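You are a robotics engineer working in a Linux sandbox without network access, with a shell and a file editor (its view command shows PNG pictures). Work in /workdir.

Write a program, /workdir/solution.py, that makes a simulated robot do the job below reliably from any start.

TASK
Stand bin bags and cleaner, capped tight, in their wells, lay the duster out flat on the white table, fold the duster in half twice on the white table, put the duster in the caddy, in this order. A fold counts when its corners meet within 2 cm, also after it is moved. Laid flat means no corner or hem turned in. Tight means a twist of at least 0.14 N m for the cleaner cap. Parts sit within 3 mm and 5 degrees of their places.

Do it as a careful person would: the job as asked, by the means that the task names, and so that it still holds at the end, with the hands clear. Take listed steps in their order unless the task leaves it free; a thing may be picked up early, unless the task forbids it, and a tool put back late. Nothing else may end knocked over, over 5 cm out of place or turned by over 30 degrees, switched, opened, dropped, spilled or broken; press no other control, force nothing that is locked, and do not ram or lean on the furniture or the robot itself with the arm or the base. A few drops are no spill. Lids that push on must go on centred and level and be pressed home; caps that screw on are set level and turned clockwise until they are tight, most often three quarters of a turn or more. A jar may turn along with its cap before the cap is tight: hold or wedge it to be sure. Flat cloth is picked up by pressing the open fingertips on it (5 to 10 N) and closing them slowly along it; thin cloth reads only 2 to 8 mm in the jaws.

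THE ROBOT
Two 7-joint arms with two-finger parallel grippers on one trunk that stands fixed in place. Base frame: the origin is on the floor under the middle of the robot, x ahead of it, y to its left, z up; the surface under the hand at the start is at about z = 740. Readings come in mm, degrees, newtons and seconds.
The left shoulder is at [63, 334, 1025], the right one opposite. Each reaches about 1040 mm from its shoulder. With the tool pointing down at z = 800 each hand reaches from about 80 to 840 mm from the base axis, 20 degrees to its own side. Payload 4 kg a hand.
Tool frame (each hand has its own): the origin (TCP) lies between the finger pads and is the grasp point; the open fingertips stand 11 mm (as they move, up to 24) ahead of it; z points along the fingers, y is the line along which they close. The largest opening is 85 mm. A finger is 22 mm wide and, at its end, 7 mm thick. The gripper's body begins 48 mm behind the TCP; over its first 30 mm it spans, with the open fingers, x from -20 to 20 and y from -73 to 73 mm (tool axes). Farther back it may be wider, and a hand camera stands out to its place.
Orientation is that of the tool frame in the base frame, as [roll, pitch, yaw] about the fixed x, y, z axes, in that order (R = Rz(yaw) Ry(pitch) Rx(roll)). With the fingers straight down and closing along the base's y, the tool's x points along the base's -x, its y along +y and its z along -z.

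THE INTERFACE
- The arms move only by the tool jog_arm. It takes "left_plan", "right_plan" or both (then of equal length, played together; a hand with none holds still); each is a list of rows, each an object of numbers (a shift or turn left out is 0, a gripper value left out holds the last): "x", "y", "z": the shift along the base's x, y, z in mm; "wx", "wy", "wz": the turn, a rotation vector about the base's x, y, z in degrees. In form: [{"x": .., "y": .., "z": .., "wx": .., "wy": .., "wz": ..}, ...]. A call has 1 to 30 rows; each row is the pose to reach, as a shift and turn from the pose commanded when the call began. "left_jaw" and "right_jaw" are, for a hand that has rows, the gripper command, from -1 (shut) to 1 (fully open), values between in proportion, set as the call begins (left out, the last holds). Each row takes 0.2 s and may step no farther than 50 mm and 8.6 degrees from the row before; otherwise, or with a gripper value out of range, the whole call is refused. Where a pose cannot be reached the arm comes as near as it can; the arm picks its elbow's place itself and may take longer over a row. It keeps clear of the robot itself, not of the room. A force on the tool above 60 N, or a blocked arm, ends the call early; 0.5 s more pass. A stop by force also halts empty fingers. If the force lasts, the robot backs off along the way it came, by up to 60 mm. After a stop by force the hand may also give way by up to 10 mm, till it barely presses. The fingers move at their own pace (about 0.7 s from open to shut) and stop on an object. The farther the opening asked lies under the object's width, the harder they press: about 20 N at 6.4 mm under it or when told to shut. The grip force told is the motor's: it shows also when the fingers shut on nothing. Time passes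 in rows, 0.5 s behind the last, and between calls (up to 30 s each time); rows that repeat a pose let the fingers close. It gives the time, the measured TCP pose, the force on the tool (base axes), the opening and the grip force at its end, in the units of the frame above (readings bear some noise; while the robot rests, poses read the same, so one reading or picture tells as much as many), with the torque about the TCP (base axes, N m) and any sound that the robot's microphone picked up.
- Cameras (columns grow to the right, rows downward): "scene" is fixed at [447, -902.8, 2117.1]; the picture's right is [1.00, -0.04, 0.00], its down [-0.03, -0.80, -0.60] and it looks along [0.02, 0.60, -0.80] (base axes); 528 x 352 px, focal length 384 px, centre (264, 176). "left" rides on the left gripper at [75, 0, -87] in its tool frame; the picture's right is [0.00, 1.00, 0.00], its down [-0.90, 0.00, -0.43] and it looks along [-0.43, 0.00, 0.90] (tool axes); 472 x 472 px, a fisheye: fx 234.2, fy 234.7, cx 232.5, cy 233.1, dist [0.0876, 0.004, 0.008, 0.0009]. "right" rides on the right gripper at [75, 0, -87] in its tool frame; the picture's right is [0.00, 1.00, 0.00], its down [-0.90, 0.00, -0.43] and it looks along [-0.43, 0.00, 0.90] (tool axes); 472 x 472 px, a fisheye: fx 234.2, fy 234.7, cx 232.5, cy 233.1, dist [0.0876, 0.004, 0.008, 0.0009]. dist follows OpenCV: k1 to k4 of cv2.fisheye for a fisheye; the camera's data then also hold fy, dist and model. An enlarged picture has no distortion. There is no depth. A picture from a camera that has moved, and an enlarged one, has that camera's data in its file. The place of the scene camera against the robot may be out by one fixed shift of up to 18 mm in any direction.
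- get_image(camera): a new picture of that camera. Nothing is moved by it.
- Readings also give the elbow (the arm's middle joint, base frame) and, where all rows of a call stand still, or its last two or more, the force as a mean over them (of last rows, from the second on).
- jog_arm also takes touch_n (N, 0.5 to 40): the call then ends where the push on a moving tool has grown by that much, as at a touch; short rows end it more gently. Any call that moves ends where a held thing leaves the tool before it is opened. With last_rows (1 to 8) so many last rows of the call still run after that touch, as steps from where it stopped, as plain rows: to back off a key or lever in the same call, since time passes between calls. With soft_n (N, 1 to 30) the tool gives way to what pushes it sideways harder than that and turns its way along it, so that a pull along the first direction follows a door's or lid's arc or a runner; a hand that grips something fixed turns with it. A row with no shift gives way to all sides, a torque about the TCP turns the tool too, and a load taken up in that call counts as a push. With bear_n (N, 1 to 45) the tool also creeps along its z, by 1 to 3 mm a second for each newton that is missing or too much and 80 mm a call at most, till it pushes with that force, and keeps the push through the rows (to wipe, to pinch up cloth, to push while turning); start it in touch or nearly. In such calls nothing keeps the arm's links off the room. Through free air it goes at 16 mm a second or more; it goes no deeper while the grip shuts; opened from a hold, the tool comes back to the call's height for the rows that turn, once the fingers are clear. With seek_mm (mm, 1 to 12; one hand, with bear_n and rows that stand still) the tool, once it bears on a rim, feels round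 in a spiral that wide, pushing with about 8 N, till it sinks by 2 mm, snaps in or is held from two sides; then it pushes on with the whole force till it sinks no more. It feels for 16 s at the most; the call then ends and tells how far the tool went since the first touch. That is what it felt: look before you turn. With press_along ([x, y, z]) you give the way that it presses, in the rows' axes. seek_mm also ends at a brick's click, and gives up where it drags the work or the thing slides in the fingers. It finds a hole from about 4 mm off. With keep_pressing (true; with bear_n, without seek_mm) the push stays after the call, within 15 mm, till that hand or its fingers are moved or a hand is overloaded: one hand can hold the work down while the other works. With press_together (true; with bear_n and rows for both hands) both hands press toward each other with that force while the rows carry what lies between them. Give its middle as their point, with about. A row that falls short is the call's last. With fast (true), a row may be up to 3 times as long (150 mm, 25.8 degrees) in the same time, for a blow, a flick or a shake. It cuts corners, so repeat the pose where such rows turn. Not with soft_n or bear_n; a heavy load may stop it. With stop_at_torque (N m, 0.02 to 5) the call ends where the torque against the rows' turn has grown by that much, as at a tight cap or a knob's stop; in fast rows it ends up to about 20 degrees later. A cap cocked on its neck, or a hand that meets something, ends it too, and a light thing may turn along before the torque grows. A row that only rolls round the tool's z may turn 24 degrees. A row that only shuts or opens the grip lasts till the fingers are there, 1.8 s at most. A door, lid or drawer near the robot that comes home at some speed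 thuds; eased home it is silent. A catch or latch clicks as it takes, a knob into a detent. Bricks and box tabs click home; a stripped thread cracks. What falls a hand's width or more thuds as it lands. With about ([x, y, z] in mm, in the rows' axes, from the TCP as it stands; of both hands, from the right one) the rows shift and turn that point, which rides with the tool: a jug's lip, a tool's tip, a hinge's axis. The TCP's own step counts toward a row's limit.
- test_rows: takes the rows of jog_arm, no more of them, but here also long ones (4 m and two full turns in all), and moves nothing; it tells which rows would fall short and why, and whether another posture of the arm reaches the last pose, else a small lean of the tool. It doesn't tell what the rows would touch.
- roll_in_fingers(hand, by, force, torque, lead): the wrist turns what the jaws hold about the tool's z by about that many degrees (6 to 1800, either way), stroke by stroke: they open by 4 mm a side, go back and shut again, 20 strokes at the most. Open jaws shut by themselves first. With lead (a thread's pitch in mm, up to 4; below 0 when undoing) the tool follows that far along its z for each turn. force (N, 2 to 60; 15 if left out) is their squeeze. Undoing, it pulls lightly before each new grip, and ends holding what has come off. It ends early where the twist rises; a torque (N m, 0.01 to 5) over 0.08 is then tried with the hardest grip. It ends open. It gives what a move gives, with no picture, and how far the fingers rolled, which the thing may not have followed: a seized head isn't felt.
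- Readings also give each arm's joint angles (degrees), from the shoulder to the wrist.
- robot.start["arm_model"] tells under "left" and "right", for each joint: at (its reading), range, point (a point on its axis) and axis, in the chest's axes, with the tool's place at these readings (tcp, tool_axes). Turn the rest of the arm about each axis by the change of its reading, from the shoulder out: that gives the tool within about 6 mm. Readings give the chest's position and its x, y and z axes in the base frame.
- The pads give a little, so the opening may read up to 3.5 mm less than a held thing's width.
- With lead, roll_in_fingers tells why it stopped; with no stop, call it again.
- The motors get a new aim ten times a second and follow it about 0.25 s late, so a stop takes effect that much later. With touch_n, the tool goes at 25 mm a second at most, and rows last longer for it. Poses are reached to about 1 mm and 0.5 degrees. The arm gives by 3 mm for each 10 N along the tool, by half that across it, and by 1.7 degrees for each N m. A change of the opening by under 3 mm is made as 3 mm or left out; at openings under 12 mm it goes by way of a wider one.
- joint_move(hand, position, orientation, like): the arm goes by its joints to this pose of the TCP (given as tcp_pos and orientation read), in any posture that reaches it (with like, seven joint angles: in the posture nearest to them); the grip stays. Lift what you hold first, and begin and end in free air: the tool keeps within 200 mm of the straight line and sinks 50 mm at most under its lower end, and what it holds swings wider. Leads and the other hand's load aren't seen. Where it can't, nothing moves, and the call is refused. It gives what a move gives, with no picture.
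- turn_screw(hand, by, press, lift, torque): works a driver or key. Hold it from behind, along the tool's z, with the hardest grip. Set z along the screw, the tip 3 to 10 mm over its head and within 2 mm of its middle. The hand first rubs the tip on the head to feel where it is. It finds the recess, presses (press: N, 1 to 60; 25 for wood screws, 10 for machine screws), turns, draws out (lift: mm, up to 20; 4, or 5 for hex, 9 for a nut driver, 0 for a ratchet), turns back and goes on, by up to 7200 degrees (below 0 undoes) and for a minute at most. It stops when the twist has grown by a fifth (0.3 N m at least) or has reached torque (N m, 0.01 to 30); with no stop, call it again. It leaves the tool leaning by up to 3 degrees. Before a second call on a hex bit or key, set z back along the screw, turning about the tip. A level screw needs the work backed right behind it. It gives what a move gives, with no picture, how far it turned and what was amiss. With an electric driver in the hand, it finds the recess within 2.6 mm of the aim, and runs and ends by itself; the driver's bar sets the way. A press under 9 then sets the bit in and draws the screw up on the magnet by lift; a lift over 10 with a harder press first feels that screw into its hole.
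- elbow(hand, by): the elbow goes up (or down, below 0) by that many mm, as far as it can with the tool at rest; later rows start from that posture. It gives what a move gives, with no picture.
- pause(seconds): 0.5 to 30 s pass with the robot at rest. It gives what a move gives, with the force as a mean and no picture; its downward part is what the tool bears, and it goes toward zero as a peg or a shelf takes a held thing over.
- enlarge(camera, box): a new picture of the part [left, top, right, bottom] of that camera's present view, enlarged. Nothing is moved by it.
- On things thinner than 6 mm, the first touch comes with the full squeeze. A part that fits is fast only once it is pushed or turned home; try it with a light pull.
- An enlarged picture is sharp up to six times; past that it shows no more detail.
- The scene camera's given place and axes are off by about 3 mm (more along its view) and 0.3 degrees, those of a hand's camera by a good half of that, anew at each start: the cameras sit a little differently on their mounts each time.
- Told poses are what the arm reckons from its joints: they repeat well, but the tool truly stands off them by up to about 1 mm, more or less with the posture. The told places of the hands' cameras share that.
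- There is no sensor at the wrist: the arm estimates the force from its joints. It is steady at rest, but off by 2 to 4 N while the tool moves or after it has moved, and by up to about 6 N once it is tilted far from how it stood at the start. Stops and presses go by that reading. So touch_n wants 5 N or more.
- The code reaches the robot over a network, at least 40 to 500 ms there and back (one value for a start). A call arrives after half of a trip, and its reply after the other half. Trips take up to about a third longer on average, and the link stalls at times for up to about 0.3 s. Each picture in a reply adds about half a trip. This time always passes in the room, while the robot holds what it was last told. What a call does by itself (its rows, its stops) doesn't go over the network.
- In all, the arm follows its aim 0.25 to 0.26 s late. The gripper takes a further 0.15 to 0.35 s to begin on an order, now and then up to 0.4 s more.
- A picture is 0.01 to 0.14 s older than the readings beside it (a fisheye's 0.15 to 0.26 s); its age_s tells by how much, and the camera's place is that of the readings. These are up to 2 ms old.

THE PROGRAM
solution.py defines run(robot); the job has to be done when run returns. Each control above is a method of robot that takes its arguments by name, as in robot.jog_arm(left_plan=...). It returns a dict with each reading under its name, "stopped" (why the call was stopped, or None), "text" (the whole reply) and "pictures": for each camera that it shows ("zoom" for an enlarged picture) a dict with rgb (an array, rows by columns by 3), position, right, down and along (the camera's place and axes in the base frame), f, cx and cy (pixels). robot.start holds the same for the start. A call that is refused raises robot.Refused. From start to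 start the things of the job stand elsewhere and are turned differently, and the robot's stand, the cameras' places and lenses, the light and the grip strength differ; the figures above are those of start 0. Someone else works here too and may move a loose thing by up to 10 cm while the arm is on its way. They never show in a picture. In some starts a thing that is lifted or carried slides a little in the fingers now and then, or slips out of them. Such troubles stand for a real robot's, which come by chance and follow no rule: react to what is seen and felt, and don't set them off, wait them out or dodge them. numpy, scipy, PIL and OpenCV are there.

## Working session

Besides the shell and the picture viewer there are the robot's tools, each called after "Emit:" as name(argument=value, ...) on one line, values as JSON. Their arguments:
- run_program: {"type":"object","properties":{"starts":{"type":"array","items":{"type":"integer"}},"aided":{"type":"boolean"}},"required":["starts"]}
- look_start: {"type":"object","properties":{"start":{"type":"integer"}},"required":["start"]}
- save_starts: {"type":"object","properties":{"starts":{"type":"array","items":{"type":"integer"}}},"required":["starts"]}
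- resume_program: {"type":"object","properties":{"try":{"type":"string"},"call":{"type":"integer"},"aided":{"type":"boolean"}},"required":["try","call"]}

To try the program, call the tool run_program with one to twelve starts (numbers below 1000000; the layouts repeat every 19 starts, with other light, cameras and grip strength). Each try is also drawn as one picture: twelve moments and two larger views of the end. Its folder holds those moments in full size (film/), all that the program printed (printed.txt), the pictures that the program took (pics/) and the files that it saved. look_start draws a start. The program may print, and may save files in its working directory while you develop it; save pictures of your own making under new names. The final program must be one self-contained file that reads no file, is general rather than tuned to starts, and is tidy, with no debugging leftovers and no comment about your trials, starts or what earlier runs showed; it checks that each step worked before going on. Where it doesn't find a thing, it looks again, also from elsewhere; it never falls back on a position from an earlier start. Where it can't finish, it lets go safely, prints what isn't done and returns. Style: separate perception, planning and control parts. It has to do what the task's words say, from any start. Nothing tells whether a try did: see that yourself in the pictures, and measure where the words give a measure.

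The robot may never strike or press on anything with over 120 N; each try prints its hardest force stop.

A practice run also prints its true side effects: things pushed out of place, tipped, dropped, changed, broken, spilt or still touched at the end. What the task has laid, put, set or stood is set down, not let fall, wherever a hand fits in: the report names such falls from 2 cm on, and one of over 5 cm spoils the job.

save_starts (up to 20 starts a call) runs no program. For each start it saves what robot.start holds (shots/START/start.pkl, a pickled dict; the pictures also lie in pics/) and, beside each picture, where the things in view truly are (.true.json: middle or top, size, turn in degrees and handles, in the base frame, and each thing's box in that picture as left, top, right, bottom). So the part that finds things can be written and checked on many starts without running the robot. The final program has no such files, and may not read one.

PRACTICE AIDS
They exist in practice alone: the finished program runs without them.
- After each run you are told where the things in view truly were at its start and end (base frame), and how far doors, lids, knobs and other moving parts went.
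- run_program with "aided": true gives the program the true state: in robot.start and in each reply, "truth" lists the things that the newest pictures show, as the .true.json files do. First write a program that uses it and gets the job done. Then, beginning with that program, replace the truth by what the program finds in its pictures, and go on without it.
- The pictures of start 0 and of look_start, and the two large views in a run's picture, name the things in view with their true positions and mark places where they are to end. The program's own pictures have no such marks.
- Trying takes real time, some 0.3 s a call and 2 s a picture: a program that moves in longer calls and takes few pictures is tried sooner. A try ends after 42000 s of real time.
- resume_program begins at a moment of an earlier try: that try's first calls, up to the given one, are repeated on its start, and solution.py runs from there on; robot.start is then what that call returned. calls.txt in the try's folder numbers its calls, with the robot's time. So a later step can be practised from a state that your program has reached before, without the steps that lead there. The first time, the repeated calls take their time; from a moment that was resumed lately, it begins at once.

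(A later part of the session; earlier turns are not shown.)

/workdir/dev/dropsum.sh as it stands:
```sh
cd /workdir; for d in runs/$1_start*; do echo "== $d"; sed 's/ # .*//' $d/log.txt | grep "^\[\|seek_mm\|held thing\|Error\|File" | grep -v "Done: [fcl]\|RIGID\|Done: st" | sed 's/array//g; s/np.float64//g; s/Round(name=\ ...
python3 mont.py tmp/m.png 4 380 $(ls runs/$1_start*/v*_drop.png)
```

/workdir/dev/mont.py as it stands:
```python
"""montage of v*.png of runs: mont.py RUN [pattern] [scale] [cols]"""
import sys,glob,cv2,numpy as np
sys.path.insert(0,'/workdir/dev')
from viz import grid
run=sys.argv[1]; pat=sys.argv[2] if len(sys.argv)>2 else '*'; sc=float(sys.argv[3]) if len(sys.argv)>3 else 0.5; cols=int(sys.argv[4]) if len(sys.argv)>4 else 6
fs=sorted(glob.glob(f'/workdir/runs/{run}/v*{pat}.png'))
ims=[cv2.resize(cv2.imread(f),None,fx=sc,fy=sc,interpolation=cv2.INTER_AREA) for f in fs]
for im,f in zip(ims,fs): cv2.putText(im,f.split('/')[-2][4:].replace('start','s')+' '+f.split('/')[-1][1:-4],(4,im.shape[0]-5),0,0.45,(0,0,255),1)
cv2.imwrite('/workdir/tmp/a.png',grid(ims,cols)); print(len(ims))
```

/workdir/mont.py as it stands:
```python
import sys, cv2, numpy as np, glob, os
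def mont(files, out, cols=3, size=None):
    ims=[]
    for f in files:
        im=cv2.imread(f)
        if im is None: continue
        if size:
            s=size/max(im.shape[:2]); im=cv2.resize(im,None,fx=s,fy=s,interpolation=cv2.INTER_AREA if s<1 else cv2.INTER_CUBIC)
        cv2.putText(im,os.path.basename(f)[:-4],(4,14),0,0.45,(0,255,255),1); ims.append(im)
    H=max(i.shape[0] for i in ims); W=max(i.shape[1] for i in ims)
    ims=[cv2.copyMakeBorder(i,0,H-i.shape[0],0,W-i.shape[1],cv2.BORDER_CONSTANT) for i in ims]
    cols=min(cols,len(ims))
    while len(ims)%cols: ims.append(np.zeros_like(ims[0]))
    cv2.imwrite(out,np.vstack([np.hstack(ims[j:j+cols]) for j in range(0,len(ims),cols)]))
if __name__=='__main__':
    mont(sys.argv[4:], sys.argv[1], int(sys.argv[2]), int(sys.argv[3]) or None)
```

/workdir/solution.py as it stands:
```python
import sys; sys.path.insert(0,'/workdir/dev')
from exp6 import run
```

```bash
cd /workdir; sh dev/dropsum.sh 114 | grep -v "RIMS\|look area\|Done: see" | sed 's/, True, .*/ True/' | cut -c1-130; grep -c "out of reach" runs/114_*/log.txt | grep -v ":0"
```

```text
== runs/114_start1808
[48 t=93 r=59] DROP roll at [ 226. -419.  888.]
[51 t=95 r=61] Trouble: the bin bag roll is not between the fingers.
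[72 t=133 r=103] sees_lying ('bin bag roll', ([ 292., -420.,  758.]) True
[86 t=163 r=118] place_bottle [400. -30. 880.]
[90 t=172 r=125] sees_lying ('bin bag roll', ([ 290., -419.,  758.]) True
[90 t=172 r=125] SITE [556.  30. 767.] 306
[100 t=204 r=144] sees_lying ('bin bag roll', ([556.,  30., 758.]) True
[105 t=224 r=152] Trouble: the fingers did not close on the fallen bin bag roll.
[146 t=300 r=218] sees_lying ('bin bag roll', ([532.,  78., 758.]) True
[146 t=300 r=219] SITE [556.  30. 767.] 306
[156 t=332 r=237] sees_lying ('bin bag roll', ([556.,  30., 758.]) True
[190 t=409 r=283] place_bottle [400. -30. 880.]
    c220 t=483.0 jog_arm bear_n=10 seek_mm=6 |r n=2 p=[402.7,-34.0,906.7] !! the right tool went since the first touch: [2.2, -4.2
== runs/114_start1820
    c100 t=180.1 jog_arm bear_n=10 seek_mm=6 |r n=2 p=[660.9,-34.6,902.9] !! the right tool went since the first touch: [-0.6, 7.0
[101 t=181 r=130] Trouble: the cleaner cap has slid in the fingers.
[239 t=422 r=341] DROP capped cleaner at [ 582. -103.  955.] gap 17.0
[242 t=423 r=342] Trouble: the capped cleaner is not between the fingers.
[259 t=444 r=363] sees_lying ('capped cleaner', ([ 722., -240.,  765.]) True
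[259 t=444 r=364] SITE [554.  30. 767.] 306
[269 t=472 r=382] sees_lying ('capped cleaner', ([554.,  30., 765.]) True
== runs/114_start1821
[47 t=81 r=53] DROP bin bag roll at [ 591. -370.  903.] gap 0.0
[50 t=83 r=54] Trouble: the bin bag roll is not between the fingers.
[71 t=116 r=89] sees_lying ('bin bag roll', ([ 626., -286.,  758.]) True
[71 t=116 r=91] SITE [554. -17. 767.] 302
    c76 t=135.6 jog_arm  |r n=15 p=[562.6,-45.6,799.3] !! stopped in row 14 (right hand): the held thing left the tool; the comman
[83 t=147 r=112] sees_lying ('bin bag roll', ([554., -17., 758.]) True
    c88 t=165.0 jog_arm  |r n=17 p=[543.0,-26.8,863.5] !! stopped in row 5 (right hand): the held thing left the tool; the command
[115 t=208 r=153] sees_lying ('bin bag roll', ([554., -52., 758.]) True
[115 t=208 r=154] SITE [554. -17. 767.] 302
[130 t=252 r=176] Trouble: the fingers did not close on the fallen bin bag roll.
[159 t=296 r=213] sees_lying ('bin bag roll', ([542.,  26., 758.]) True
[159 t=296 r=214] SITE [554. -17. 767.] 302
[169 t=325 r=231] sees_lying ('bin bag roll', ([554., -17., 758.]) True
== runs/114_start1822
[69 t=126 r=77] DROP cleaner bottle at [360. -85. 862.] gap 61.0
[72 t=129 r=79] Trouble: the cleaner bottle is not between the fingers.
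[109 t=188 r=122] sees_lying ('cleaner bottle', ([576., 218., 765.]) True
[109 t=188 r=123] SITE [396.  29. 767.] 297
[119 t=222 r=142] sees_lying ('cleaner bottle', ([396.,  29., 765.]) True
    c247 t=493.8 jog_arm  |r n=21 p=[450.0,-97.7,955.0] !! stopped in row 7 (right hand): the held thing left the tool; the comman
[248 t=496 r=371] Trouble: the capped cleaner is not between the fingers.
== runs/114_start1823
[81 t=136 r=83] Trouble: the fingers met something on their way round the cleaner cap.
[205 t=363 r=276] DROP capped cleaner at [ 496. -128.  955.] gap 0.0
[208 t=365 r=278] Trouble: the capped cleaner is not between the fingers.
== runs/114_start1824
[45 t=78 r=52] DROP bin bag roll at [492. -91. 903.] gap 19.0
[48 t=80 r=54] Trouble: the bin bag roll is not between the fingers.
[77 t=125 r=108] sees_lying ('bin bag roll', ([ 686., -216.,  758.]) True
[77 t=125 r=110] SITE [500.  79. 767.] 313
[87 t=156 r=127] sees_lying ('bin bag roll', ([500.,  79., 758.]) True
== runs/114_start1825
[68 t=124 r=78] DROP cleaner bottle at [ 372. -279.  883.] gap 38.0
[71 t=126 r=79] Trouble: the cleaner bottle is not between the fingers.
== runs/114_start1826
[191 t=347 r=270] DROP capped cleaner at [ 551. -274.  955.] gap 0.0
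[194 t=350 r=272] Trouble: the capped cleaner is not between the fingers.
[219 t=387 r=300] sees_lying ('capped cleaner', ([ 556., -176.,  765.]) True
[219 t=387 r=301] SITE [400.  30. 767.] 297
[229 t=416 r=320] sees_lying ('capped cleaner', ([400.,  30., 765.]) True
== runs/114_start1827
[44 t=85 r=52] DROP bin bag roll at [ 321. -141.  858.] gap 40.0
[47 t=87 r=53] Trouble: the bin bag roll is not between the fingers.
[76 t=133 r=100] sees_lying ('bin bag roll', ([ 294., -224.,  758.]) True
[76 t=133 r=100] SITE [383.  29. 767.] 298
[86 t=164 r=117] sees_lying ('bin bag roll', ([383.,  29., 758.]) True
    c167 t=345.0 jog_arm bear_n=10 seek_mm=6 |r n=2 p=[405.5,-33.1,905.6] !! the right tool went since the first touch: [4.6, -3.8
[169 t=348 r=252] Trouble: the cap did not go down over the neck.
== runs/114_start1828
[68 t=119 r=72] DROP cleaner bottle at [ 522. -112.  862.] gap 39.0
[71 t=121 r=73] Trouble: the cleaner bottle is not between the fingers.
[92 t=150 r=100] sees_lying ('cleaner bottle', ([598., 214., 765.]) True
[92 t=150 r=101] SITE [550.  30. 767.] 306
[102 t=176 r=115] sees_lying ('cleaner bottle', ([550.,  30., 765.]) True
== runs/114_start1829
[168 t=314 r=241] DROP capped cleaner at [ 619. -294.  955.] gap 0.0
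[171 t=316 r=243] Trouble: the capped cleaner is not between the fingers.
[204 t=366 r=285] sees_lying ('capped cleaner', ([810., -36., 765.]) True
[204 t=366 r=286] SITE [504. -71. 767.] 280
[214 t=397 r=305] sees_lying ('capped cleaner', ([504., -71., 765.]) True
== runs/114_start1830
    c46 t=84.2 jog_arm  |r n=19 p=[589.2,-243.2,904.7] !! stopped in row 15 (right hand): the held thing left the tool; the comman
[49 t=90 r=58] DROP bin bag roll at [ 584. -245.  903.] gap 0.0
[52 t=92 r=60] Trouble: the bin bag roll is not between the fingers.
[73 t=128 r=99] sees_lying ('bin bag roll', ([ 654., -226.,  758.]) True
[73 t=128 r=100] SITE [552.  30. 767.] 306
[83 t=156 r=116] sees_lying ('bin bag roll', ([552.,  30., 758.]) True
```

```bash
cd /workdir && cat src/i_duster.py
```

```text
# ----------------------------------------------------------------------
# The duster
# ----------------------------------------------------------------------

ROUNDS = 28
MOST_TURNS = 4
ATTEMPTS = 14
MOST_GAP = 20.0
DUSTER_VIEW, PACK_VIEW = 400.0, 300.0


class ClothHands:
    """Looks at the duster, pinches it and lets it go."""

    def __init__(self, rig, scene):
        self.rig, self.scene = rig, scene
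        self.centre = None

    def rest(self, *hands):
        for hand in hands:
            pose = self.rig.pose(hand)
            if norm(pose.point - REST[hand].point) > 20:
                self.rig.insist({hand: pose.at(max(pose.point[2], CLEAR_Z))}, opening=FULLY_OPEN)
                self.rig.unwind(hand, REST[hand])

    def look(self, z=TABLE_Z + 4, distance=DUSTER_VIEW, aside=(0, 0), camera=None):
        """A sharp view of the whole duster from above, `aside` of its middle, by the nearer hand if none is named."""
        rig, table = self.rig, self.scene.table
        spots = [table.low + spot for spot in vec((200, 650), (250, 950), (250, 300), (400, 650))]
        for _ in range(9):
            hand = camera or ("left" if self.centre[1] > table.low[1] + 760 else "right")
            self.rest(other(hand))
            rig.insist({hand: rig.pose(hand).at(max(rig.point(hand)[2], CLEAR_Z))}, opening=FULLY_OPEN)
            rig.unwind(hand, overhead_pose(hand, at_height(self.centre + aside, z), distance))
            rig.stay([hand], 1)
            outline = ClothView([rig.picture(hand)], (table.low + table.high) / 2, TABLE_SIZE / 2 + 30, z, 2).outline()
            if len(outline) < 100:
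                if not spots:
                    break
                self.centre = spots.pop(0)
                continue
            low, high = outline.min(0) - 15, outline.max(0) + 15
            seen_from, self.centre = self.centre, (low + high) / 2
            if norm(self.centre - seen_from) < 80:
                counts = np.ceil((high - low) / 200).astype(int)
                half = (high - low) / counts / 2
                tiles = [rig.close_up(hand, at_height(low + half * (2 * vec(*tile) + 1), z), half + 6)
                         for tile in np.ndindex(*counts)]
                return ClothView(tiles, self.centre, (high - low) / 2, z, 0.7)
        raise Lost("the duster was not found on the table")

    def look_aslant(self, pack):
        """A sharp picture of the open side of the pack in the tray, from opposite its creased corner."""
        corner, middle = pack.corner(*FAR_LEFT), (pack.corner(*FAR_LEFT) + pack.corner(*NEAR_LEFT)) / 2
        pose = slanting_pose("left", at_height(corner, pack.view.z), heading(-pack.left), PACK_VIEW)
        self.rest("right")
        self.rig.move({"left": [pose.at(CLEAR_Z), pose]}, hold=2)
        camera = self.rig.close_up("left", at_height(middle, pack.view.z), (100, 45))
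        self.rest("left")
        return camera

    def hover(self, pinches):
        rig = self.rig
        opening = max(pinch.stack.opening for pinch in pinches.values())
        self.rest(*(hand for hand in HANDS if hand not in pinches))
        ways = {hand: [pinch.start.at(CLEAR_Z), pinch.start.shifted(z=55)] for hand, pinch in pinches.items()}
        if not rig.move(ways, opening=opening, hold=1):
            raise Trouble("the hands did not get over the duster")

    def pinch(self, pinches, force=7):
        """Press the open fingertips on the duster and close them along it, the inner ones staying put."""
        rig = self.rig
        stack = next(iter(pinches.values())).stack
        rig.move({hand: pinch.start for hand, pinch in pinches.items()}, step=20)
        rig.bear(pinches, force)
        for share in (0.66, 0.33, 0):
            width = stack.ridge + (stack.opening - stack.ridge) * share
            self._slide(pinches, width, width if share else 0, force)
        rig.move({hand: rig.pose(hand).shifted(*pinch.inward * 4, 12) for hand, pinch in pinches.items()}, step=12)
        self.check_hold(pinches)

    def _slide(self, pinches, width, opening, force, shares=(0.15, 0.6, 1)):
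        goals = {}
        for hand, pinch in pinches.items():
            now, was = self.rig.pose(hand), self.rig.opening(hand)
            rise = was / 2 * math.sin(math.radians(now.lean @ pinch.inward))
            inner_tip_z = now.backed(-tips_ahead(was)).point[2] + rise
            goals[hand] = [now.toward(pinch.pose(width, inner_tip_z), share) for share in shares]
        self.rig.move(goals, opening=opening, bear_n=force, press_along=[0, 0, -1])

    def check_hold(self, hands):
        if min(self.rig.opening(hand) for hand in hands) < 1.8:
            raise Trouble("the duster is not between the fingers")

    def carry(self, ways, step):
        arrived = self.rig.move(ways, step=step, hold=1)
        self.check_hold(ways)
        if not arrived:
            raise Trouble("the duster could not be carried all the way")

    def release(self, outward, stack, opening, force=5):
        """Pin the duster under one finger of each hand while the other one opens `outward`."""
        rig = self.rig
        rig.bear(outward, force)
        pins = {}
        for hand, way in outward.items():
            pose = rig.pose(hand)
            tips = pose.backed(-tips_ahead(0)).point[:2]
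            pins[hand] = Pinch(hand, tips - way * rig.opening(hand) / 2, -way, pose.yaw, stack,
                               tilt=pose.lean @ left_of(-way))
        for width in np.linspace(stack.ridge, opening, 4)[1:]:
            self._slide(pins, width, width, force, shares=(0, 0.5, 1))
        rig.move({hand: rig.pose(hand).shifted(z=15) for hand in outward}, step=8)
        rig.insist({hand: rig.pose(hand).shifted(z=60) for hand in outward}, step=20)

    def slip_out(self, opening, way):
        """Open the left hand a little and draw it level out from under what it held."""
        rig = self.rig
        rig.move({"left": rig.pose("left").shifted(z=7)}, opening=opening, hold=2)
        rig.insist({"left": rig.pose("left").shifted(*way, 7)}, step=9)
        rig.insist({"left": rig.pose("left").shifted(*way * 0.4, 90)})

    def stroke(self, strokes, layers, opening, yaws, turn=0.0, step=14):
        """Press the fingertips on the duster and slide them along, given as {hand: (place, shift)}."""
        rig = self.rig

        def over(hand, share, z):
            place, shift = strokes[hand]
            return tips_pose(hand, at_height(place + shift * share, z), yaws[hand] + turn * share, opening=opening)

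        self.rest(*(hand for hand in HANDS if hand not in strokes))
        rig.insist({hand: [rig.pose(hand).at(CLEAR_Z), over(hand, 0, CLEAR_Z), over(hand, 0, TABLE_Z + 55)]
                    for hand in strokes}, opening=opening)
        rig.move({hand: over(hand, 0, TABLE_Z + 3 + 4 * layers) for hand in strokes}, step=10)
        rig.bear(strokes, 5.5)
        heights = {hand: rig.pose(hand).backed(-tips_ahead(opening)).point[2] for hand in strokes}
        rig.move({hand: [over(hand, share, z) for share in (0.03, 0.25, 0.5, 0.75, 0.97, 1)]
                  for hand, z in heights.items()}, step=step, bear_n=5.5, press_along=[0, 0, -1])
        rig.insist({hand: [rig.pose(hand).shifted(z=rise) for rise in (15, 100)] for hand in strokes}, step=[8, 40])

    def clamp(self, grip, opening, thickness, overreach=0):
        """Bring the left hand level round an overhanging edge and shut it; tell whether it holds all layers."""
        rig, inward = self.rig, unit(grip.lean)
        around = grip.shifted(*inward * overreach, -6)
        before = around.shifted(*inward * -62)
        self.rest("right")
        rig.move({"left": [replace(before.shifted(z=130), lean=grip.lean * 0.6), before.shifted(z=60), before]},
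                 opening=opening, hold=1)
        if rig.move({"left": around}, step=12, hold=1, touch_n=10):
            rig.move({"left": around.toward(grip, 0.8)}, opening=0.55 * opening, hold=2)
            rig.move({"left": grip}, opening=0, hold=3)
            if thickness[0] < rig.opening("left") < thickness[1]:
                return True
            rig.stay(["left"], 2, opening=0.55 * opening)
        rig.insist({"left": before})
        return False

    def let_go(self):
        """Set down whatever the hands still hold of the duster, and take them away."""
        rig = self.rig
        for hand in HANDS:
            pose = rig.pose(hand)
            if 1 < rig.opening(hand) < 25 and pose.point[2] > TABLE_Z + 60:
                over_caddy = self.scene.caddy.gap(pose.point) < 40
                rig.move({hand: pose.at(TABLE_Z + (85 if over_caddy else 50))}, step=25)
        for hand in HANDS:
            if rig.opening(hand) < 25:
                rig.stay([hand], 2, opening=50)
        self.rest(*HANDS)


class Folding:
    """Lays the duster out flat, folds it twice and puts it in the caddy's tray."""

    def __init__(self, rig, scene):
        self.rig, self.scene = rig, scene
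        self.hands = ClothHands(rig, scene)
        self.chance = np.random.default_rng(0)

    def fold_and_stow(self):
        """Do all of it, and begin anew with laying out as long as a step fails or the corners do not meet.

        Early attempts must keep a margin for what the pictures cannot show; the last one is stowed in any case.
        """
        self.hands.centre = flat_middle(self.scene.table, self.scene.caddy) + vec(60, 280)
        for left in reversed(range(ATTEMPTS)):
            limit = MOST_GAP - min(left / 2, 3)
            try:
                corners = self.lay_flat()
                self.match_cameras(corners)
                strip = self.fold_first(self.smooth(corners))
                if left:
                    self.check_gap(strip.gap_of_pairs(), limit - 3, "after the first fold")
                pack = self.fold_second(strip)
                if left:
                    self.check_gap(pack.gap_of_four(*FAR_RIGHT), MOST_GAP - 1, "after the second fold")
                pack = self.put_in_tray(pack)
                self.check_gap(pack.gap_of_four(*NEAR_LEFT), limit, "in the caddy")
                self.check_gap(pack.gap_of_creases(self.hands.look_aslant(pack)), limit + 1, "at the creased end")
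                return
            except Trouble as trouble:
                if not left or isinstance(trouble, Lost):
                    raise
                print(f"Trouble: {trouble}.")
                self.hands.let_go()

    @staticmethod
    def check_gap(gap, limit, when):
        if gap > limit:
            raise Trouble(f"the duster's corners lie about {gap:.0f} mm apart {when}")
        print(f"The duster's corners meet within about {gap:.0f} mm {when}.")

    # Laying out

    def lay_flat(self):
        """Shake the duster out till it lies flat where it can be folded; return its corners."""
        table, caddy = self.scene.table, self.scene.caddy
        middle = flat_middle(table, caddy)
        area = stalls = turns = 0
        for _ in range(ROUNDS):
            view = self.hands.look()
            corners = view.flat_corners()
            stalls = stalls + 1 if abs(view.area - area) < 0.02 * DUSTER_SIDE ** 2 else 0
            area, least_turn = view.area, (0, 0, 45, 0, 45, 180)[stalls % 6]
            if corners is not None and turns < MOST_TURNS and wants_quarter_turn(corners):
                turns, stalls, least_turn = turns + 1, 0, 45
            elif corners is not None and self._foldable(corners, middle):
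                return corners
            try:
                if spread := plan_spread(view.hem_runs(), table, caddy, self.chance, least_turn):
                    self._spread(spread, middle)
                elif trail := plan_trail(view, table, caddy, self.chance):
                    self._trail(*trail, middle)
                elif pinch := tray_pinch(view, caddy):
                    self._fetch(pinch, middle)
                else:
                    raise Trouble("no edge of the duster is within reach")
            except Trouble as trouble:
                print(f"Trouble: {trouble}.")
                self.hands.let_go()
        raise Trouble("the duster did not come to lie flat")

    def _foldable(self, corners, middle):
        return (norm(corners.mean(0) - middle) < 40 and abs(heading(corners[1] - corners[0])) < 12
                and self.scene.caddy.gap(corners).min() > 25 and self.scene.table.holds(corners, 4).all())

    def _spread(self, spread, middle):
        hands = self.hands
        hands.hover(spread.pinches)
        hands.pinch(spread.pinches)
        hands.carry(spread.ways(middle), step=[30] + [40] * 5 + [25] * 4)
        hands.centre = middle
        hands.release({hand: vec(-spread.side, 0) for hand in HANDS}, SINGLE, 60)

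    def _trail(self, pinch, turn, middle):
        hands = self.hands
        hands.hover({"left": pinch})
        hands.pinch({"left": pinch})
        hands.carry({"left": trail_way(pinch, turn, middle)}, step=[30, 45, 45, 30, 25])
        hands.centre = middle + vec(-20, 70)
        hands.release({"left": -direction(heading(pinch.inward) + turn)}, SINGLE, 60)

    def _fetch(self, pinch, middle):
        hands = self.hands
        hands.hover({"right": pinch})
        hands.pinch({"right": pinch})
        hands.carry({"right": fetch_way(pinch, middle)}, step=25)
        hands.centre = middle
        hands.let_go()

    def match_cameras(self, corners):
        """Once: make the left camera see the flat duster as the right one does, then measure the table with it."""
        rig, scene = self.rig, self.scene
        if rig.camera_error["left"].any():
            return
        seen = self.hands.look(camera="left").flat_corners(least_area=0.9)
        if seen is not None:
            scale = norm(seen - seen.mean(0)) / norm(corners - corners.mean(0))
            rig.correct_camera("left", DUSTER_VIEW, scale, (seen - corners).mean(0))
            scene.measure_left_edge(strip_edge(scene.table, scene.caddy)[0] - 40)

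    def smooth(self, corners):
        """Pull the flat duster taut from corner to corner; return where its corners then are."""
        for strokes in smoothing_strokes(corners):
            yaws = {hand: yaw_closing_along(hand, place, left_of(shift)) for hand, (place, shift) in strokes.items()}
            self.hands.stroke(strokes, 1, 20, yaws, step=3)
        corners = self.hands.look().flat_corners(least_area=0.93)
        if corners is None:
            raise Trouble("the duster does not lie flat after smoothing")
        return corners

    # Folding

    def fold_first(self, corners):
        """Lift the duster by its middle line and lay it down double; return the strip that this makes."""
        hands, pinches = self.hands, ridge_pinches(corners)
        edge = strip_edge(self.scene.table, self.scene.caddy)
        hands.hover(pinches)
        hands.pinch(pinches)
        hands.carry(ridge_ways(pinches, edge), step=[25, 25] + [18] * 6)
        hands.centre = edge - vec(DUSTER_SIDE / 4, 0)
        hands.release({hand: vec(-1, 0) for hand in HANDS}, RIDGE, 50)
        return self.inspect(2)

    def fold_second(self, strip):
        """Take the strip's left end at the table's edge and turn it over onto the right one."""
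        hands, length = self.hands, strip.length
        for inset in (52, 64, 42):
            strip = self._draw_to_left_edge(strip, length)
            grip, *arch = flip_way(strip, length, self.scene.table, inset)
            if hands.clamp(grip, 70, (4.5, 12), overreach=16):
                break
            strip = self.inspect(2)
        else:
            raise Trouble("the left hand did not close on the duster's overhanging end")
        hands.carry({"left": arch}, step=25)
        hands.centre = strip.middle - strip.left * DUSTER_SIDE / 4
        hands.slip_out(26, unit(arch[-1].lean) * -47)
        return self.inspect(4, corner=FAR_RIGHT)

    def _draw_to_left_edge(self, strip, length):
        """Slide the strip till its left end overhangs; that end may droop, so the right one is watched."""
        hands = self.hands
        for _ in range(4):
            shift = vec(0, self.scene.table.high[1] + END_OVERHANG - length - strip.corner(1, -1)[1])
            if abs(shift[1]) < 5:
                return strip
            place = strip.middle + strip.left * (88 if shift[1] > 0 else -60)
            hands.stroke({"left": (place, shift)}, 2, 70, {"left": 270.0})
            hands.centre = strip.middle + shift
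            strip = self.inspect(2)
        raise Trouble("the duster did not slide to the table's left edge")

    def inspect(self, layers, floor_z=TABLE_Z, corner=(0, 0)):
        """Look at the duster from above its middle or a corner, and check the shape that so many layers give it."""
        distance = DUSTER_VIEW if layers == 2 else PACK_VIEW
        folded = Folded(self.hands.look(floor_z + 4 * layers, distance, corner * vec(55, 72)))
        if np.abs(folded.size - 8 - DUSTER_SIDE * vec(0.5, 2 / layers)).max() > 24:
            raise Trouble(f"the duster does not lie in {layers} even layers")
        return folded

    # Into the tray

    def put_in_tray(self, pack):
        """Take the pack by its four corners at the table's edge and lay it in the tray."""
        hands, scene = self.hands, self.scene
        pack = self._turn_round(pack)
        scene.locate_caddy()
        for inset in (36, 44, 30):
            pack = self._slide_to_near_edge(pack)
            place = vec(scene.table.low[0] - 17, pack.corner(-1, 1)[1] - inset)
            if hands.clamp(clamp_pose(at_height(place, TABLE_Z + 9), 68), 76, (7.3, 20)):
                break
            pack = self.inspect(4)
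        else:
            raise Trouble("the left hand did not close on the folded duster's corners")
        hands.carry({"left": tray_way(place, scene.caddy)}, step=[20] * 4 + [35, 20] + [15] * 5)
        hands.centre = scene.caddy.tray
        hands.slip_out(36, unit(self.rig.pose("left").lean) * -52)
        return self.inspect(4, CADDY_FLOOR_Z, NEAR_LEFT)

    def _turn_round(self, pack):
        """Turn the pack half round on the table, so that its open corner comes to the near left."""
        goal = overhang_place(self.scene.table) + vec(0, -DUSTER_SIDE / 4)
        goal[0] = max(self.scene.table.low[0] + 125, 400)
        self.hands.stroke({"left": (pack.middle, goal - pack.middle)}, 4, 70, {"left": 270.0}, turn=-180 - pack.skew)
        self.hands.centre = goal
        return self.inspect(4)

    def _slide_to_near_edge(self, pack):
        hands = self.hands
        goal = overhang_place(self.scene.table) + pack.size * vec(0.5, -0.5)
        depth = pack.size[0]
        for _ in range(4):
            shift = goal - pack.middle - vec(pack.size[0] - depth, 0) / 2
            if abs(shift[0]) < 7 and abs(shift[1]) < 20 and abs(pack.skew) < 6:
                return pack
            hands.stroke({"left": (pack.middle, shift)}, 4, 60, {"left": 180.0}, turn=-pack.skew)
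            hands.centre = goal
            pack = self.inspect(4)
        raise Trouble("the folded duster did not slide to the table's near edge")
```

```bash
cd /workdir && ls && wc -l src/*.py && cat dev/build.sh && ls runs | tail -20
```

```text
dev
mont.py
pics
runs
shots
solution.py
src
start0
tmp
   131 src/a_geometry.py
   341 src/b_vision.py
   196 src/c_cloth_vision.py
   240 src/e_planning.py
   310 src/f_cloth_planning.py
   171 src/g_control.py
   498 src/h_things.py
   383 src/i_duster.py
    43 src/j_job.py
  2313 total
cd /workdir; cat src/*.py > solution.py; python3 -m pyflakes solution.py 2>/dev/null; python3 -c "import solution"; wc -l solution.py
113_start1812
113_start1813
113_start1814
113_start1815
113_start1816
113_start1817
113_start1818
113_start1819
114_start1808
114_start1820
114_start1821
114_start1822
114_start1823
114_start1824
114_start1825
114_start1826
114_start1827
114_start1828
114_start1829
114_start1830
```

```bash
cd /workdir && cat src/h_things.py
```

```text
# ----------------------------------------------------------------------
# Looking round
# ----------------------------------------------------------------------

OVER_THINGS_Z, CLEAR_Z = 915.0, 960.0
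CADDY_VIEW = 305.0
REST = {"left": Pose(vec(400, 540, 1050), 200.0), "right": Pose(vec(430, -400, 1050), 180.0)}


class Scene:
    """What has been seen on the table, and the looks that find it."""

    def __init__(self, rig):
        self.rig = rig
        self.table = None
        self.caddy = None
        self.standing = {}
        self.lying = {}
        self.load = None

    def obstacles(self, *excepted):
        """The tops of the things, {thing: middle of its top}; a fallen one counts as a disc as wide as it is long."""
        standing = {thing: top for thing, top in self.standing.items() if thing not in excepted}
        return standing | {replace(thing, radius=math.hypot(thing.height / 2, thing.radius)):
                           middle + vec(0, 0, thing.radius) for thing, (middle, _) in self.lying.items()}

    def go(self, pose, opening=None):
        """Take the right hand to the pose: with a load, low and checking it; empty, high and then gently down."""
        rig = self.rig
        if self.load:
            way = carrying_way(rig.pose("right"), pose, self.load, self.obstacles(), self.table, self.caddy)
            rig.move({"right": way}, step=30, hold=1)
            self.check_load()
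        elif pose.point[2] > OVER_THINGS_Z - 5:
            rig.travel("right", pose, CLEAR_Z, opening=opening, hold=1)
        else:
            rig.travel("right", pose.at(OVER_THINGS_Z), CLEAR_Z, opening=opening, hold=1)
            rig.move({"right": pose}, touch_n=12, hold=1)
            if rig.reading["stopped"]:
                raise Trouble("the hand met something on its way down")

    def check_load(self):
        load, opening = self.load, self.rig.opening("right")
        if opening < load.width - 6:
            self.load = None
            self.rig.stay(["right"], 2, opening=opening + 10)
            raise Trouble(f"the {load.thing.name} is not between the fingers")
        if abs(opening - load.width) > 1.8 or self.rig.force("right")[2] > 12:
            self.load = replace(load, hang=load.hang + 16, width=opening)
            raise Trouble(f"the {load.thing.name} has slid in the fingers")

    def look_from(self, target, distance, yaw=180.0):
        lowest = WELL_RIM_Z + 20 + self.load.hang if self.load else OVER_THINGS_Z
        distance = max(distance, lowest - CAMERA_ON_TOOL[2] - target[2])
        self.go(viewing_pose("right", target, distance, yaw), opening=FULLY_OPEN)

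    def locate_table(self):
        """Find the table's edges; unlike lines on the floor, they show in the same place from two viewpoints."""
        seen = []
        for place in ((430, 300), (370, 420), (330, 540), (470, 480), (330, 340), (400, 620)):
            self.rig.move({"left": Pose(vec(*place, 1050), 180.0)}, hold=1)
            if table := find_table(self.rig.picture("left")):
                if any(norm(table.low - earlier.low) < 9 for earlier in seen):
                    self.table = table
                    self.rig.move({"left": REST["left"]})
                    return
                seen.append(table)
        raise Trouble("the white table's edges were not found")

    def measure_left_edge(self, x):
        near = vec(x, self.table.high[1], TABLE_Z)
        self.rig.move({"left": viewing_pose("left", near, 350)}, hold=1)
        shift = vec(0, find_left_edge(self.rig.close_up("left", near, (75, 25)), near) - near[1])
        self.table = Table(self.table.low + shift, self.table.high + shift)

    def locate_caddy(self):
        """Find the caddy from above its middle, where its rim is its outline."""
        spots = [self.table.low + spot for spot in vec((290, 300), (290, 550), (400, 200), (150, 350))]
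        middle = self.caddy.middle if self.caddy else spots.pop(0)
        for _ in range(8):
            target = at_height(middle, CADDY_RIM_Z)
            self.look_from(target, CADDY_VIEW)
            outline = blue_patch([self.rig.picture("right"), self.rig.close_up("right", target, (135, 175))],
                                 self.table)
            if outline is None:
                if not spots:
                    break
                middle = spots.pop(0)
                continue
            caddy, middle = fit_caddy(outline), (outline.min(0) + outline.max(0)) / 2
            if caddy and norm(caddy.middle - target[:2]) < 70:
                self.caddy = caddy
                return
        raise Trouble("the caddy was not found")

    def top_of(self, thing, near, yaw=180.0, reach=25.0):
        """The middle of the thing's top, seen from straight above; None if it is not near there."""
        for look in range(4):
            self.look_from(near, 175, yaw)
            camera = self.rig.close_up("right", near, reach + thing.radius)
            top, clearness = find_rims(camera, thing, near, reach)
            if clearness > 0.5 and norm(top - near) < 5:
                return top
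            if clearness > 0.35 and norm(top - near) >= 5:
                near, reach = top, 12.0
            elif look == 0 or clearness > 0.35:
                yaw += 40 if yaw < 200 else -40
            else:
                break
        return None

    def locate_well(self, well):
        """The well's rim, seen with the hand over the tray."""
        for _ in range(3):
            near = at_height(self.caddy.place(*WELL_PLACES[well]), WELL_RIM_Z)
            top = self.top_of(well, near, heading(self.caddy.to_tray), reach=14.0)
            if top is not None:
                return top
            self.locate_caddy()
        raise Trouble(f"the {well.name} was not found")

    def calibrate_camera(self):
        """Measure how far the right camera's view is off, by the caddy's size and one well seen from two sides."""
        self.rig.correct_camera("right", CADDY_VIEW, self.caddy.scale)
        first = self.locate_well(SMALL_WELL)
        first_axes = self.rig.axes("right")
        second = self.top_of(SMALL_WELL, first, self.rig.pose("right").yaw + 170, reach=16.0)
        if second is not None:
            error = np.linalg.solve((first_axes - self.rig.axes("right"))[:2, :2], (first - second)[:2])
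            if norm(error) < 9:
                self.rig.camera_error["right"] += np.append(error, 0)

    def side_views(self, depth, places):
        """Slanting views to both sides from each place along the table, `depth` in from its near edge."""
        views = []
        for along in places:
            self.look_from(at_height(self.table.low + vec(depth, along), TABLE_Z), 320)
            views += [SideView(self.rig.enlarged("right", box), self.table)
                      for box in ([25, 30, 255, 260], [215, 30, 445, 260])]
        return views

    def survey(self, things):
        """Find the things, standing or lying, looking from more places while one is missing."""
        self.lying = {}
        self.standing = self.obstacles(*things)
        area = self.table.with_neighbour.low, self.table.low + vec(540, 880)
        views = []
        for depth, places in ((170, (80, 250, 420, 590)), (330, (650, 450, 250, 80)), (90, (160, 340, 520, 720))):
            views += self.side_views(depth, places)
            things = [thing for thing in things if not self._stands(thing, likely_places(views, thing, *area))
                      and not self._lies(thing, likely_places(views[-8:], thing, *area,
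                                                              level_axes(range(0, 360, 15)), step=6.0))]
            if not things:
                return
        raise Lost(f"the {things[0].name} was not found on the table")

    def _stands(self, thing, places):
        for match, middle, _ in places[:3]:
            top = self.top_of(thing, at_height(middle, TABLE_Z + thing.height)) if match > 0.3 else None
            if top is not None:
                self.standing[thing] = top
                return True
        return False

    def _lies(self, thing, places):
        return any(match > 0.25 and self.sees_lying(thing, middle) for match, middle, _ in places[:3])

    def sees_lying(self, thing, near):
        """Whether the thing, seen from straight above, lies on its side near there."""
        for _ in range(3):
            self.look_from(near, 260)
            found = find_lying(self.rig.close_up("right", near, 120), thing, near, self.table)
            if found is None:
                return False
            if norm(found[0] - near) < 20:
                self.lying[thing] = found
                return True
            near = found[0]
        return False

    def locate(self, thing):
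        """The thing's top as it stands now, searched for anew if it has moved; None if it lies on its side."""
        top = self.top_of(thing, self.standing[thing]) if thing in self.standing else None
        if top is not None:
            self.standing[thing] = top
        elif not (thing in self.lying and self.sees_lying(thing, self.lying[thing][0])):
            self.survey([thing])
        return self.standing.get(thing)


# ----------------------------------------------------------------------
# Bin bags and cleaner
# ----------------------------------------------------------------------

class Stowing:
    """Stands the bin bags and the cleaner, capped tight, in their wells."""

    LEAST_TWIST = 0.22

    def __init__(self, rig, scene):
        self.rig, self.scene = rig, scene

    def persist(self, step, *arguments, tries=8):
        """Do the step, and begin it anew with empty hands as long as it meets trouble."""
        for left in reversed(range(tries)):
            try:
                return step(*arguments)
            except Trouble as trouble:
                print(f"Trouble: {trouble}.")
                self.free_hands()
                if not left or isinstance(trouble, Lost):
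                    raise

    def free_hands(self):
        rig, pose = self.rig, self.rig.pose("right")
        rig.move({"right": pose.shifted(z=15) if self.scene.load else pose.at(CLEAR_Z)}, step=30)
        self.let_go_of_bottle()
        for _ in range(3):
            try:
                if self.scene.load:
                    self.set_on_table(rig.point("right")[:2])
            except Trouble as trouble:
                print(f"Trouble: {trouble}.")
        self.unwind()

    def unwind(self):
        if not self.scene.load:
            self.rig.move({"right": self.rig.pose("right").at(CLEAR_Z + 40)})
            self.rig.unwind("right", REST["right"])

    # Picking and placing

    def pick(self, thing):
        rig, scene, hold = self.rig, self.scene, HOLDS[thing]
        top = self.upright_top(thing)
        opening = hold.width + 26
        pose = clearest_grasp("right", top + vec(0, 0, hold.hang - thing.height), opening, scene.obstacles(thing),
                              scene.caddy)
        scene.go(pose.at(top[2] + 35), opening)
        rig.aim("right", pose.at(top[2] + 35))
        if not rig.move({"right": pose}, touch_n=10):
            raise Trouble(f"the fingers met something on their way round the {thing.name}")
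        if not self.closes_on(hold.width):
            raise Trouble(f"the fingers did not close on the {thing.name}")
        scene.load = replace(hold, width=rig.opening("right"))
        del scene.standing[thing]

    def closes_on(self, width):
        """Shut the right hand; if it holds nothing that wide, open it again and say so."""
        self.rig.stay(["right"], 3, opening=0)
        if abs(self.rig.opening("right") - width + 1) < 4:
            return True
        self.rig.stay(["right"], 2, opening=width + 24)
        return False

    def lower(self, place, rim_z, floor_z):
        """Lower the load past `rim_z` till it stands on `floor_z`; tell whether it got over halfway."""
        rig, hang = self.rig, self.scene.load.hang
        above = Pose(at_height(place, rim_z + hang + 14), rig.pose("right").yaw)
        self.scene.go(above)
        rig.aim("right", above)
        for seek in (rim_z > floor_z, False):
            rig.move({"right": rig.pose("right").at(floor_z + hang + 1)}, touch_n=7, step=3)
            self.scene.check_load()
            rig.stay(["right"], 3, bear_n=6)
            if rig.point("right")[2] - hang < max((rim_z + floor_z) / 2, TABLE_Z + 12):
                return True
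            if seek:
                rig.stay(["right"], 2, bear_n=10, seek_mm=6)
        return False

    def let_go(self, floor_z):
        rig, scene = self.rig, self.scene
        hold, scene.load = scene.load, None
        scene.standing[hold.thing] = at_height(rig.point("right"), floor_z + hold.thing.height)
        rig.stay(["right"], 2, opening=hold.width + 22)
        rig.move({"right": rig.pose("right").at(CLEAR_Z)}, step=30)

    def set_on_table(self, wanted):
        scene = self.scene
        for _ in range(3):
            spot = free_spot(wanted, scene.table, scene.caddy, scene.obstacles())
            if self.lower(spot, TABLE_Z, TABLE_Z):
                break
            wanted = spot + vec(60, 40)
        self.let_go(TABLE_Z)

    def stand_in_well(self, thing, well):
        scene = self.scene
        self.pick(thing)
        rim = scene.locate_well(well)
        if not self.lower(rim, WELL_RIM_Z, CADDY_FLOOR_Z):
            raise Trouble(f"the {thing.name} did not go down into the {well.name}")
        self.let_go(CADDY_FLOOR_Z)
        self.check_well(thing, well)

    def check_well(self, thing, well):
        scene = self.scene
        top = scene.top_of(thing, scene.standing[thing], reach=12.0)
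        scene.locate_caddy()
        if top is None or norm(top[:2] - scene.caddy.place(*WELL_PLACES[well])) > 10:
            raise Trouble(f"the {thing.name} is not seen upright in the {well.name}")

    # Things that have slipped and fallen over

    def upright_top(self, thing):
        """The thing's top, once it stands the right way up."""
        scene = self.scene
        for _ in range(7):
            top = scene.locate(thing)
            place, bottle = scene.lying[thing][0] if top is None else top, scene.standing.get(BOTTLE)
            if place[2] < WELL_RIM_Z and bottle is not None and norm((bottle - place)[:2]) < HAND_ROOM:
                self.place_bottle()
            elif top is None:
                self.stand_up(thing)
            elif thing is CAP and shows_hollow(self.rig.close_up("right", top, 25), top):
                self.turn_cap_over(top)
            else:
                return top
            self.unwind()
        raise Trouble(f"the {thing.name} could not be stood up")

    def stand_up(self, thing):
        rig, scene = self.rig, self.scene
        site = tipping_site(scene.table, scene.caddy, scene.standing)
        self.shift_fallen(thing, *scene.lying.pop(thing), site)
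        if not scene.sees_lying(thing, at_height(site.point, TABLE_Z + thing.radius)):
            raise Trouble(f"the {thing.name} is not where it was laid")
        middle, axis = scene.lying.pop(thing)
        if thing in (BOTTLE, CAPPED):
            label = middle + axis * (np.mean(thing.marked) - thing.height / 2)
            self.straddle(at_height(label - axis * 52, FALLEN_GRIP_Z), axis, 2 * thing.radius)
            if self.closes_on(2 * thing.radius):
                rig.stay(["right"], 2, opening=2 * thing.radius + 24)
            else:
                middle, axis = 2 * label - middle, -axis
        grip_height = min(92.0, 0.76 * thing.height)
        grip = Pose(middle + axis * (grip_height - thing.height / 2), site.yaw + wrap(heading(axis) - site.yaw, 180))
        self.tip(thing, grip, axis[:2], grip_height)
        scene.standing[thing] = at_height(grip.point, TABLE_Z + thing.height)

    def turn_cap_over(self, top):
        scene = self.scene
        del scene.standing[CAP]
        site = tipping_site(scene.table, scene.caddy, scene.standing)
        grasp = clearest_grasp("right", at_height(top, FALLEN_GRIP_Z), 58, scene.standing, scene.caddy)
        self.shift_fallen(CAP, top, direction(grasp.yaw), site)
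        self.tip(CAP, site.at(top[2] - 5), direction(site.yaw), CAP.radius)
        self.tip(CAP, site.at(TABLE_Z + CAP.radius), direction(site.yaw), CAP.height - 5)
        scene.standing[CAP] = at_height(site.point, top[2])

    def straddle(self, point, axis, width, then_turn=0.0):
        """Bring the open fingers down on both sides of something that runs along `axis`."""
        scene, easy = self.scene, easy_yaw("right", point) - then_turn / 2
        yaw = yaw_closing_along("right", point, left_of(axis), then_turn)
        poses = [Pose(point, yaw + flip) for flip in (0, 180, -180)
                 if abs(yaw + flip - easy) < 165 - abs(then_turn) / 2]
        pose = max(poses, key=lambda pose: min(clearance(pose, width + 24, scene.standing, scene.caddy), 10))
        scene.go(pose.shifted(z=60), width + 24)
        self.rig.move({"right": pose}, touch_n=12)

    def shift_fallen(self, thing, middle, axis, site):
        """Lay the thing on the site, turned so that the hand can lean over it from either end."""
        rig, scene = self.rig, self.scene
        turn, width = wrap(site.yaw - heading(axis), 180), 2 * thing.radius
        along, aside = fallen_grip(thing, middle, axis, scene.standing, scene.caddy)
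        for rolled in (0, 16, -16):
            place = middle[:2] + axis[:2] * along + left_of(axis) * (aside + rolled)
            self.straddle(at_height(place, FALLEN_GRIP_Z), axis, width, turn)
            if self.closes_on(width):
                break
        else:
            raise Trouble(f"the fingers did not close on the fallen {thing.name}")
        grip = rig.pose("right")
        hang = grip.point[2] - TABLE_Z + 4
        load = Hold(replace(thing, radius=thing.height / 2 + abs(along) + 10), hang, width)
        goal = Pose(at_height(site.point[:2] + direction(heading(axis) + turn) * along, TABLE_Z + hang + 20),
                    grip.yaw + turn)
        rig.move({"right": low_way([grip, goal], load, scene.standing, scene.caddy)}, step=30)
        self.put_down(TABLE_Z + 24, width)

    def tip(self, thing, grip, rising, rest_height):
        """Turn the thing a quarter, so that the end toward `rising` comes up and the grip rests that high."""
        rig, width = self.rig, 2 * thing.radius
        before = replace(grip, lean=-45 * rising).backed(12)
        after = replace(grip.at(TABLE_Z + rest_height + 25), lean=45 * rising).backed(12)
        self.scene.go(before.backed(55), width + 24)
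        rig.move({"right": before}, touch_n=12)
        if not self.closes_on(width):
            raise Trouble(f"the fingers did not close on the fallen {thing.name}")
        rig.move({"right": [before.at(after.point[2]), after]}, step=25, hold=1)
        self.put_down(after.point[2] - 28, width)

    def put_down(self, lowest, width):
        rig = self.rig
        rig.move({"right": rig.pose("right").at(lowest)}, touch_n=6, step=3)
        rig.stay(["right"], 2, opening=width + 24)
        clear = rig.pose("right").backed(55)
        rig.move({"right": [clear, clear.at(CLEAR_Z)]}, step=[15, 45])

    # The cap

    def cap_cleaner(self):
        """Hold the bottle, set the cap on and turn it tight."""
        scene = self.scene
        if CAPPED not in scene.standing:
            if CAP not in scene.standing:
                scene.locate(CAP)
            self.place_bottle()
            self.pick(CAP)
            self.hold_bottle(BOTTLE)
            self.set_cap_on()
        else:
            self.hold_bottle(CAPPED)
        self.tighten_cap()
        self.let_go_of_bottle()

    def place_bottle(self):
        """Stand the bottle where both hands reach it and where it leaves them room round the other things."""
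        scene = self.scene
        wanted = vec(max(scene.table.low[0] + 125, 400), scene.caddy.middle[1] + 240)
        site = free_spot(wanted, scene.table, scene.caddy, scene.obstacles(BOTTLE))
        if BOTTLE not in scene.standing or norm(scene.standing[BOTTLE][:2] - site) > 20:
            self.pick(BOTTLE)
            self.set_on_table(site)

    def hold_bottle(self, bottle):
        rig, scene = self.rig, self.scene

        def seen():
            top = scene.top_of(bottle, scene.standing[bottle], yaw=265.0)
            if top is None:
                self.let_go_of_bottle()
                scene.survey([bottle])
                raise Trouble("the bottle is not where it was set down")
            scene.standing[bottle] = top
            return side_hold(top)

        hold = seen()
        rig.move({"left": [Pose(at_height(hold.point + vec(0, 260, 0), CLEAR_Z), hold.yaw, hold.lean * 0.7),
                           hold.backed(75).shifted(z=60), hold.backed(75)]}, opening=FULLY_OPEN)
        hold = seen()
        rig.aim("left", hold.backed(70))
        if not rig.move({"left": hold}, touch_n=10):
            raise Trouble("the left hand met something on its way round the bottle")
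        rig.stay(["left"], 3, opening=0)
        if abs(rig.opening("left") - 2 * bottle.radius + 2) > 4:
            raise Trouble("the left hand did not close on the bottle")
        seen()

    def let_go_of_bottle(self):
        rig = self.rig
        pose = rig.pose("left")
        if norm(pose.lean) > 45:
            rig.stay(["left"], 2, opening=FULLY_OPEN)
            rig.move({"left": [pose.backed(75), pose.backed(75).shifted(y=60, z=120), REST["left"]]},
                     step=[20, 45, 45])

    def set_cap_on(self):
        rig, scene = self.rig, self.scene
        neck = scene.standing[BOTTLE]
        if not self.lower(neck, neck[2], neck[2] - 9):
            raise Trouble("the cap did not go down over the neck")
        rig.stay(["right"], 2, opening=50)
        scene.load = None
        del scene.standing[BOTTLE]
        scene.standing[CAPPED] = at_height(neck, TABLE_Z + CAPPED.height)

    def tighten_cap(self):
        """Turn the cap stroke by stroke till, twice running, it bears a twist well over the one asked for."""
        rig = self.rig
        top = self.scene.standing[CAPPED]
        grip = Pose(top + vec(0, 0, 8), easy_yaw("right", top) + 80)
        firm = 0
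        for _ in range(12):
            if norm((rig.point("right") - top)[:2]) > 5:
                self.scene.go(grip.shifted(z=35), 56)
            rig.move({"right": grip}, opening=50)
            rig.aim("right", grip)
            rig.stay(["right"], 2, opening=0)
            if abs(rig.opening("right") - 2 * CAP.radius) > 3:
                raise Trouble("the fingers did not close on the cap")
            rig.stay(["right"], 3, bear_n=8)
            start = rig.point("right")[2]
            rig.roll("right", -30 if firm else -160, bear_n=8, stop_at_torque=0.45)
            sunk = start - rig.point("right")[2]
            rig.roll("right", -8)
            borne = rig.twist("right") - rig.twist("left")
            rig.stay(["right"], 2, opening=50)
            twist = (borne - rig.twist("right") + rig.twist("left")) / 2
            firm = firm + 1 if twist > self.LEAST_TWIST else 0
            grip = grip.shifted(z=-min(max(sunk, 0), 1.5))
            if firm == 2:
                rig.move({"right": rig.pose("right").at(CLEAR_Z)}, step=30)
                return
        raise Trouble("the cap did not get tight")
```

```bash
cd /workdir && for s in 1808 1820 1827; do echo "== $s"; cat runs/114_start$s/printed.txt | tail -30; done
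```

```text
== 1808
== 1820
== 1827
```

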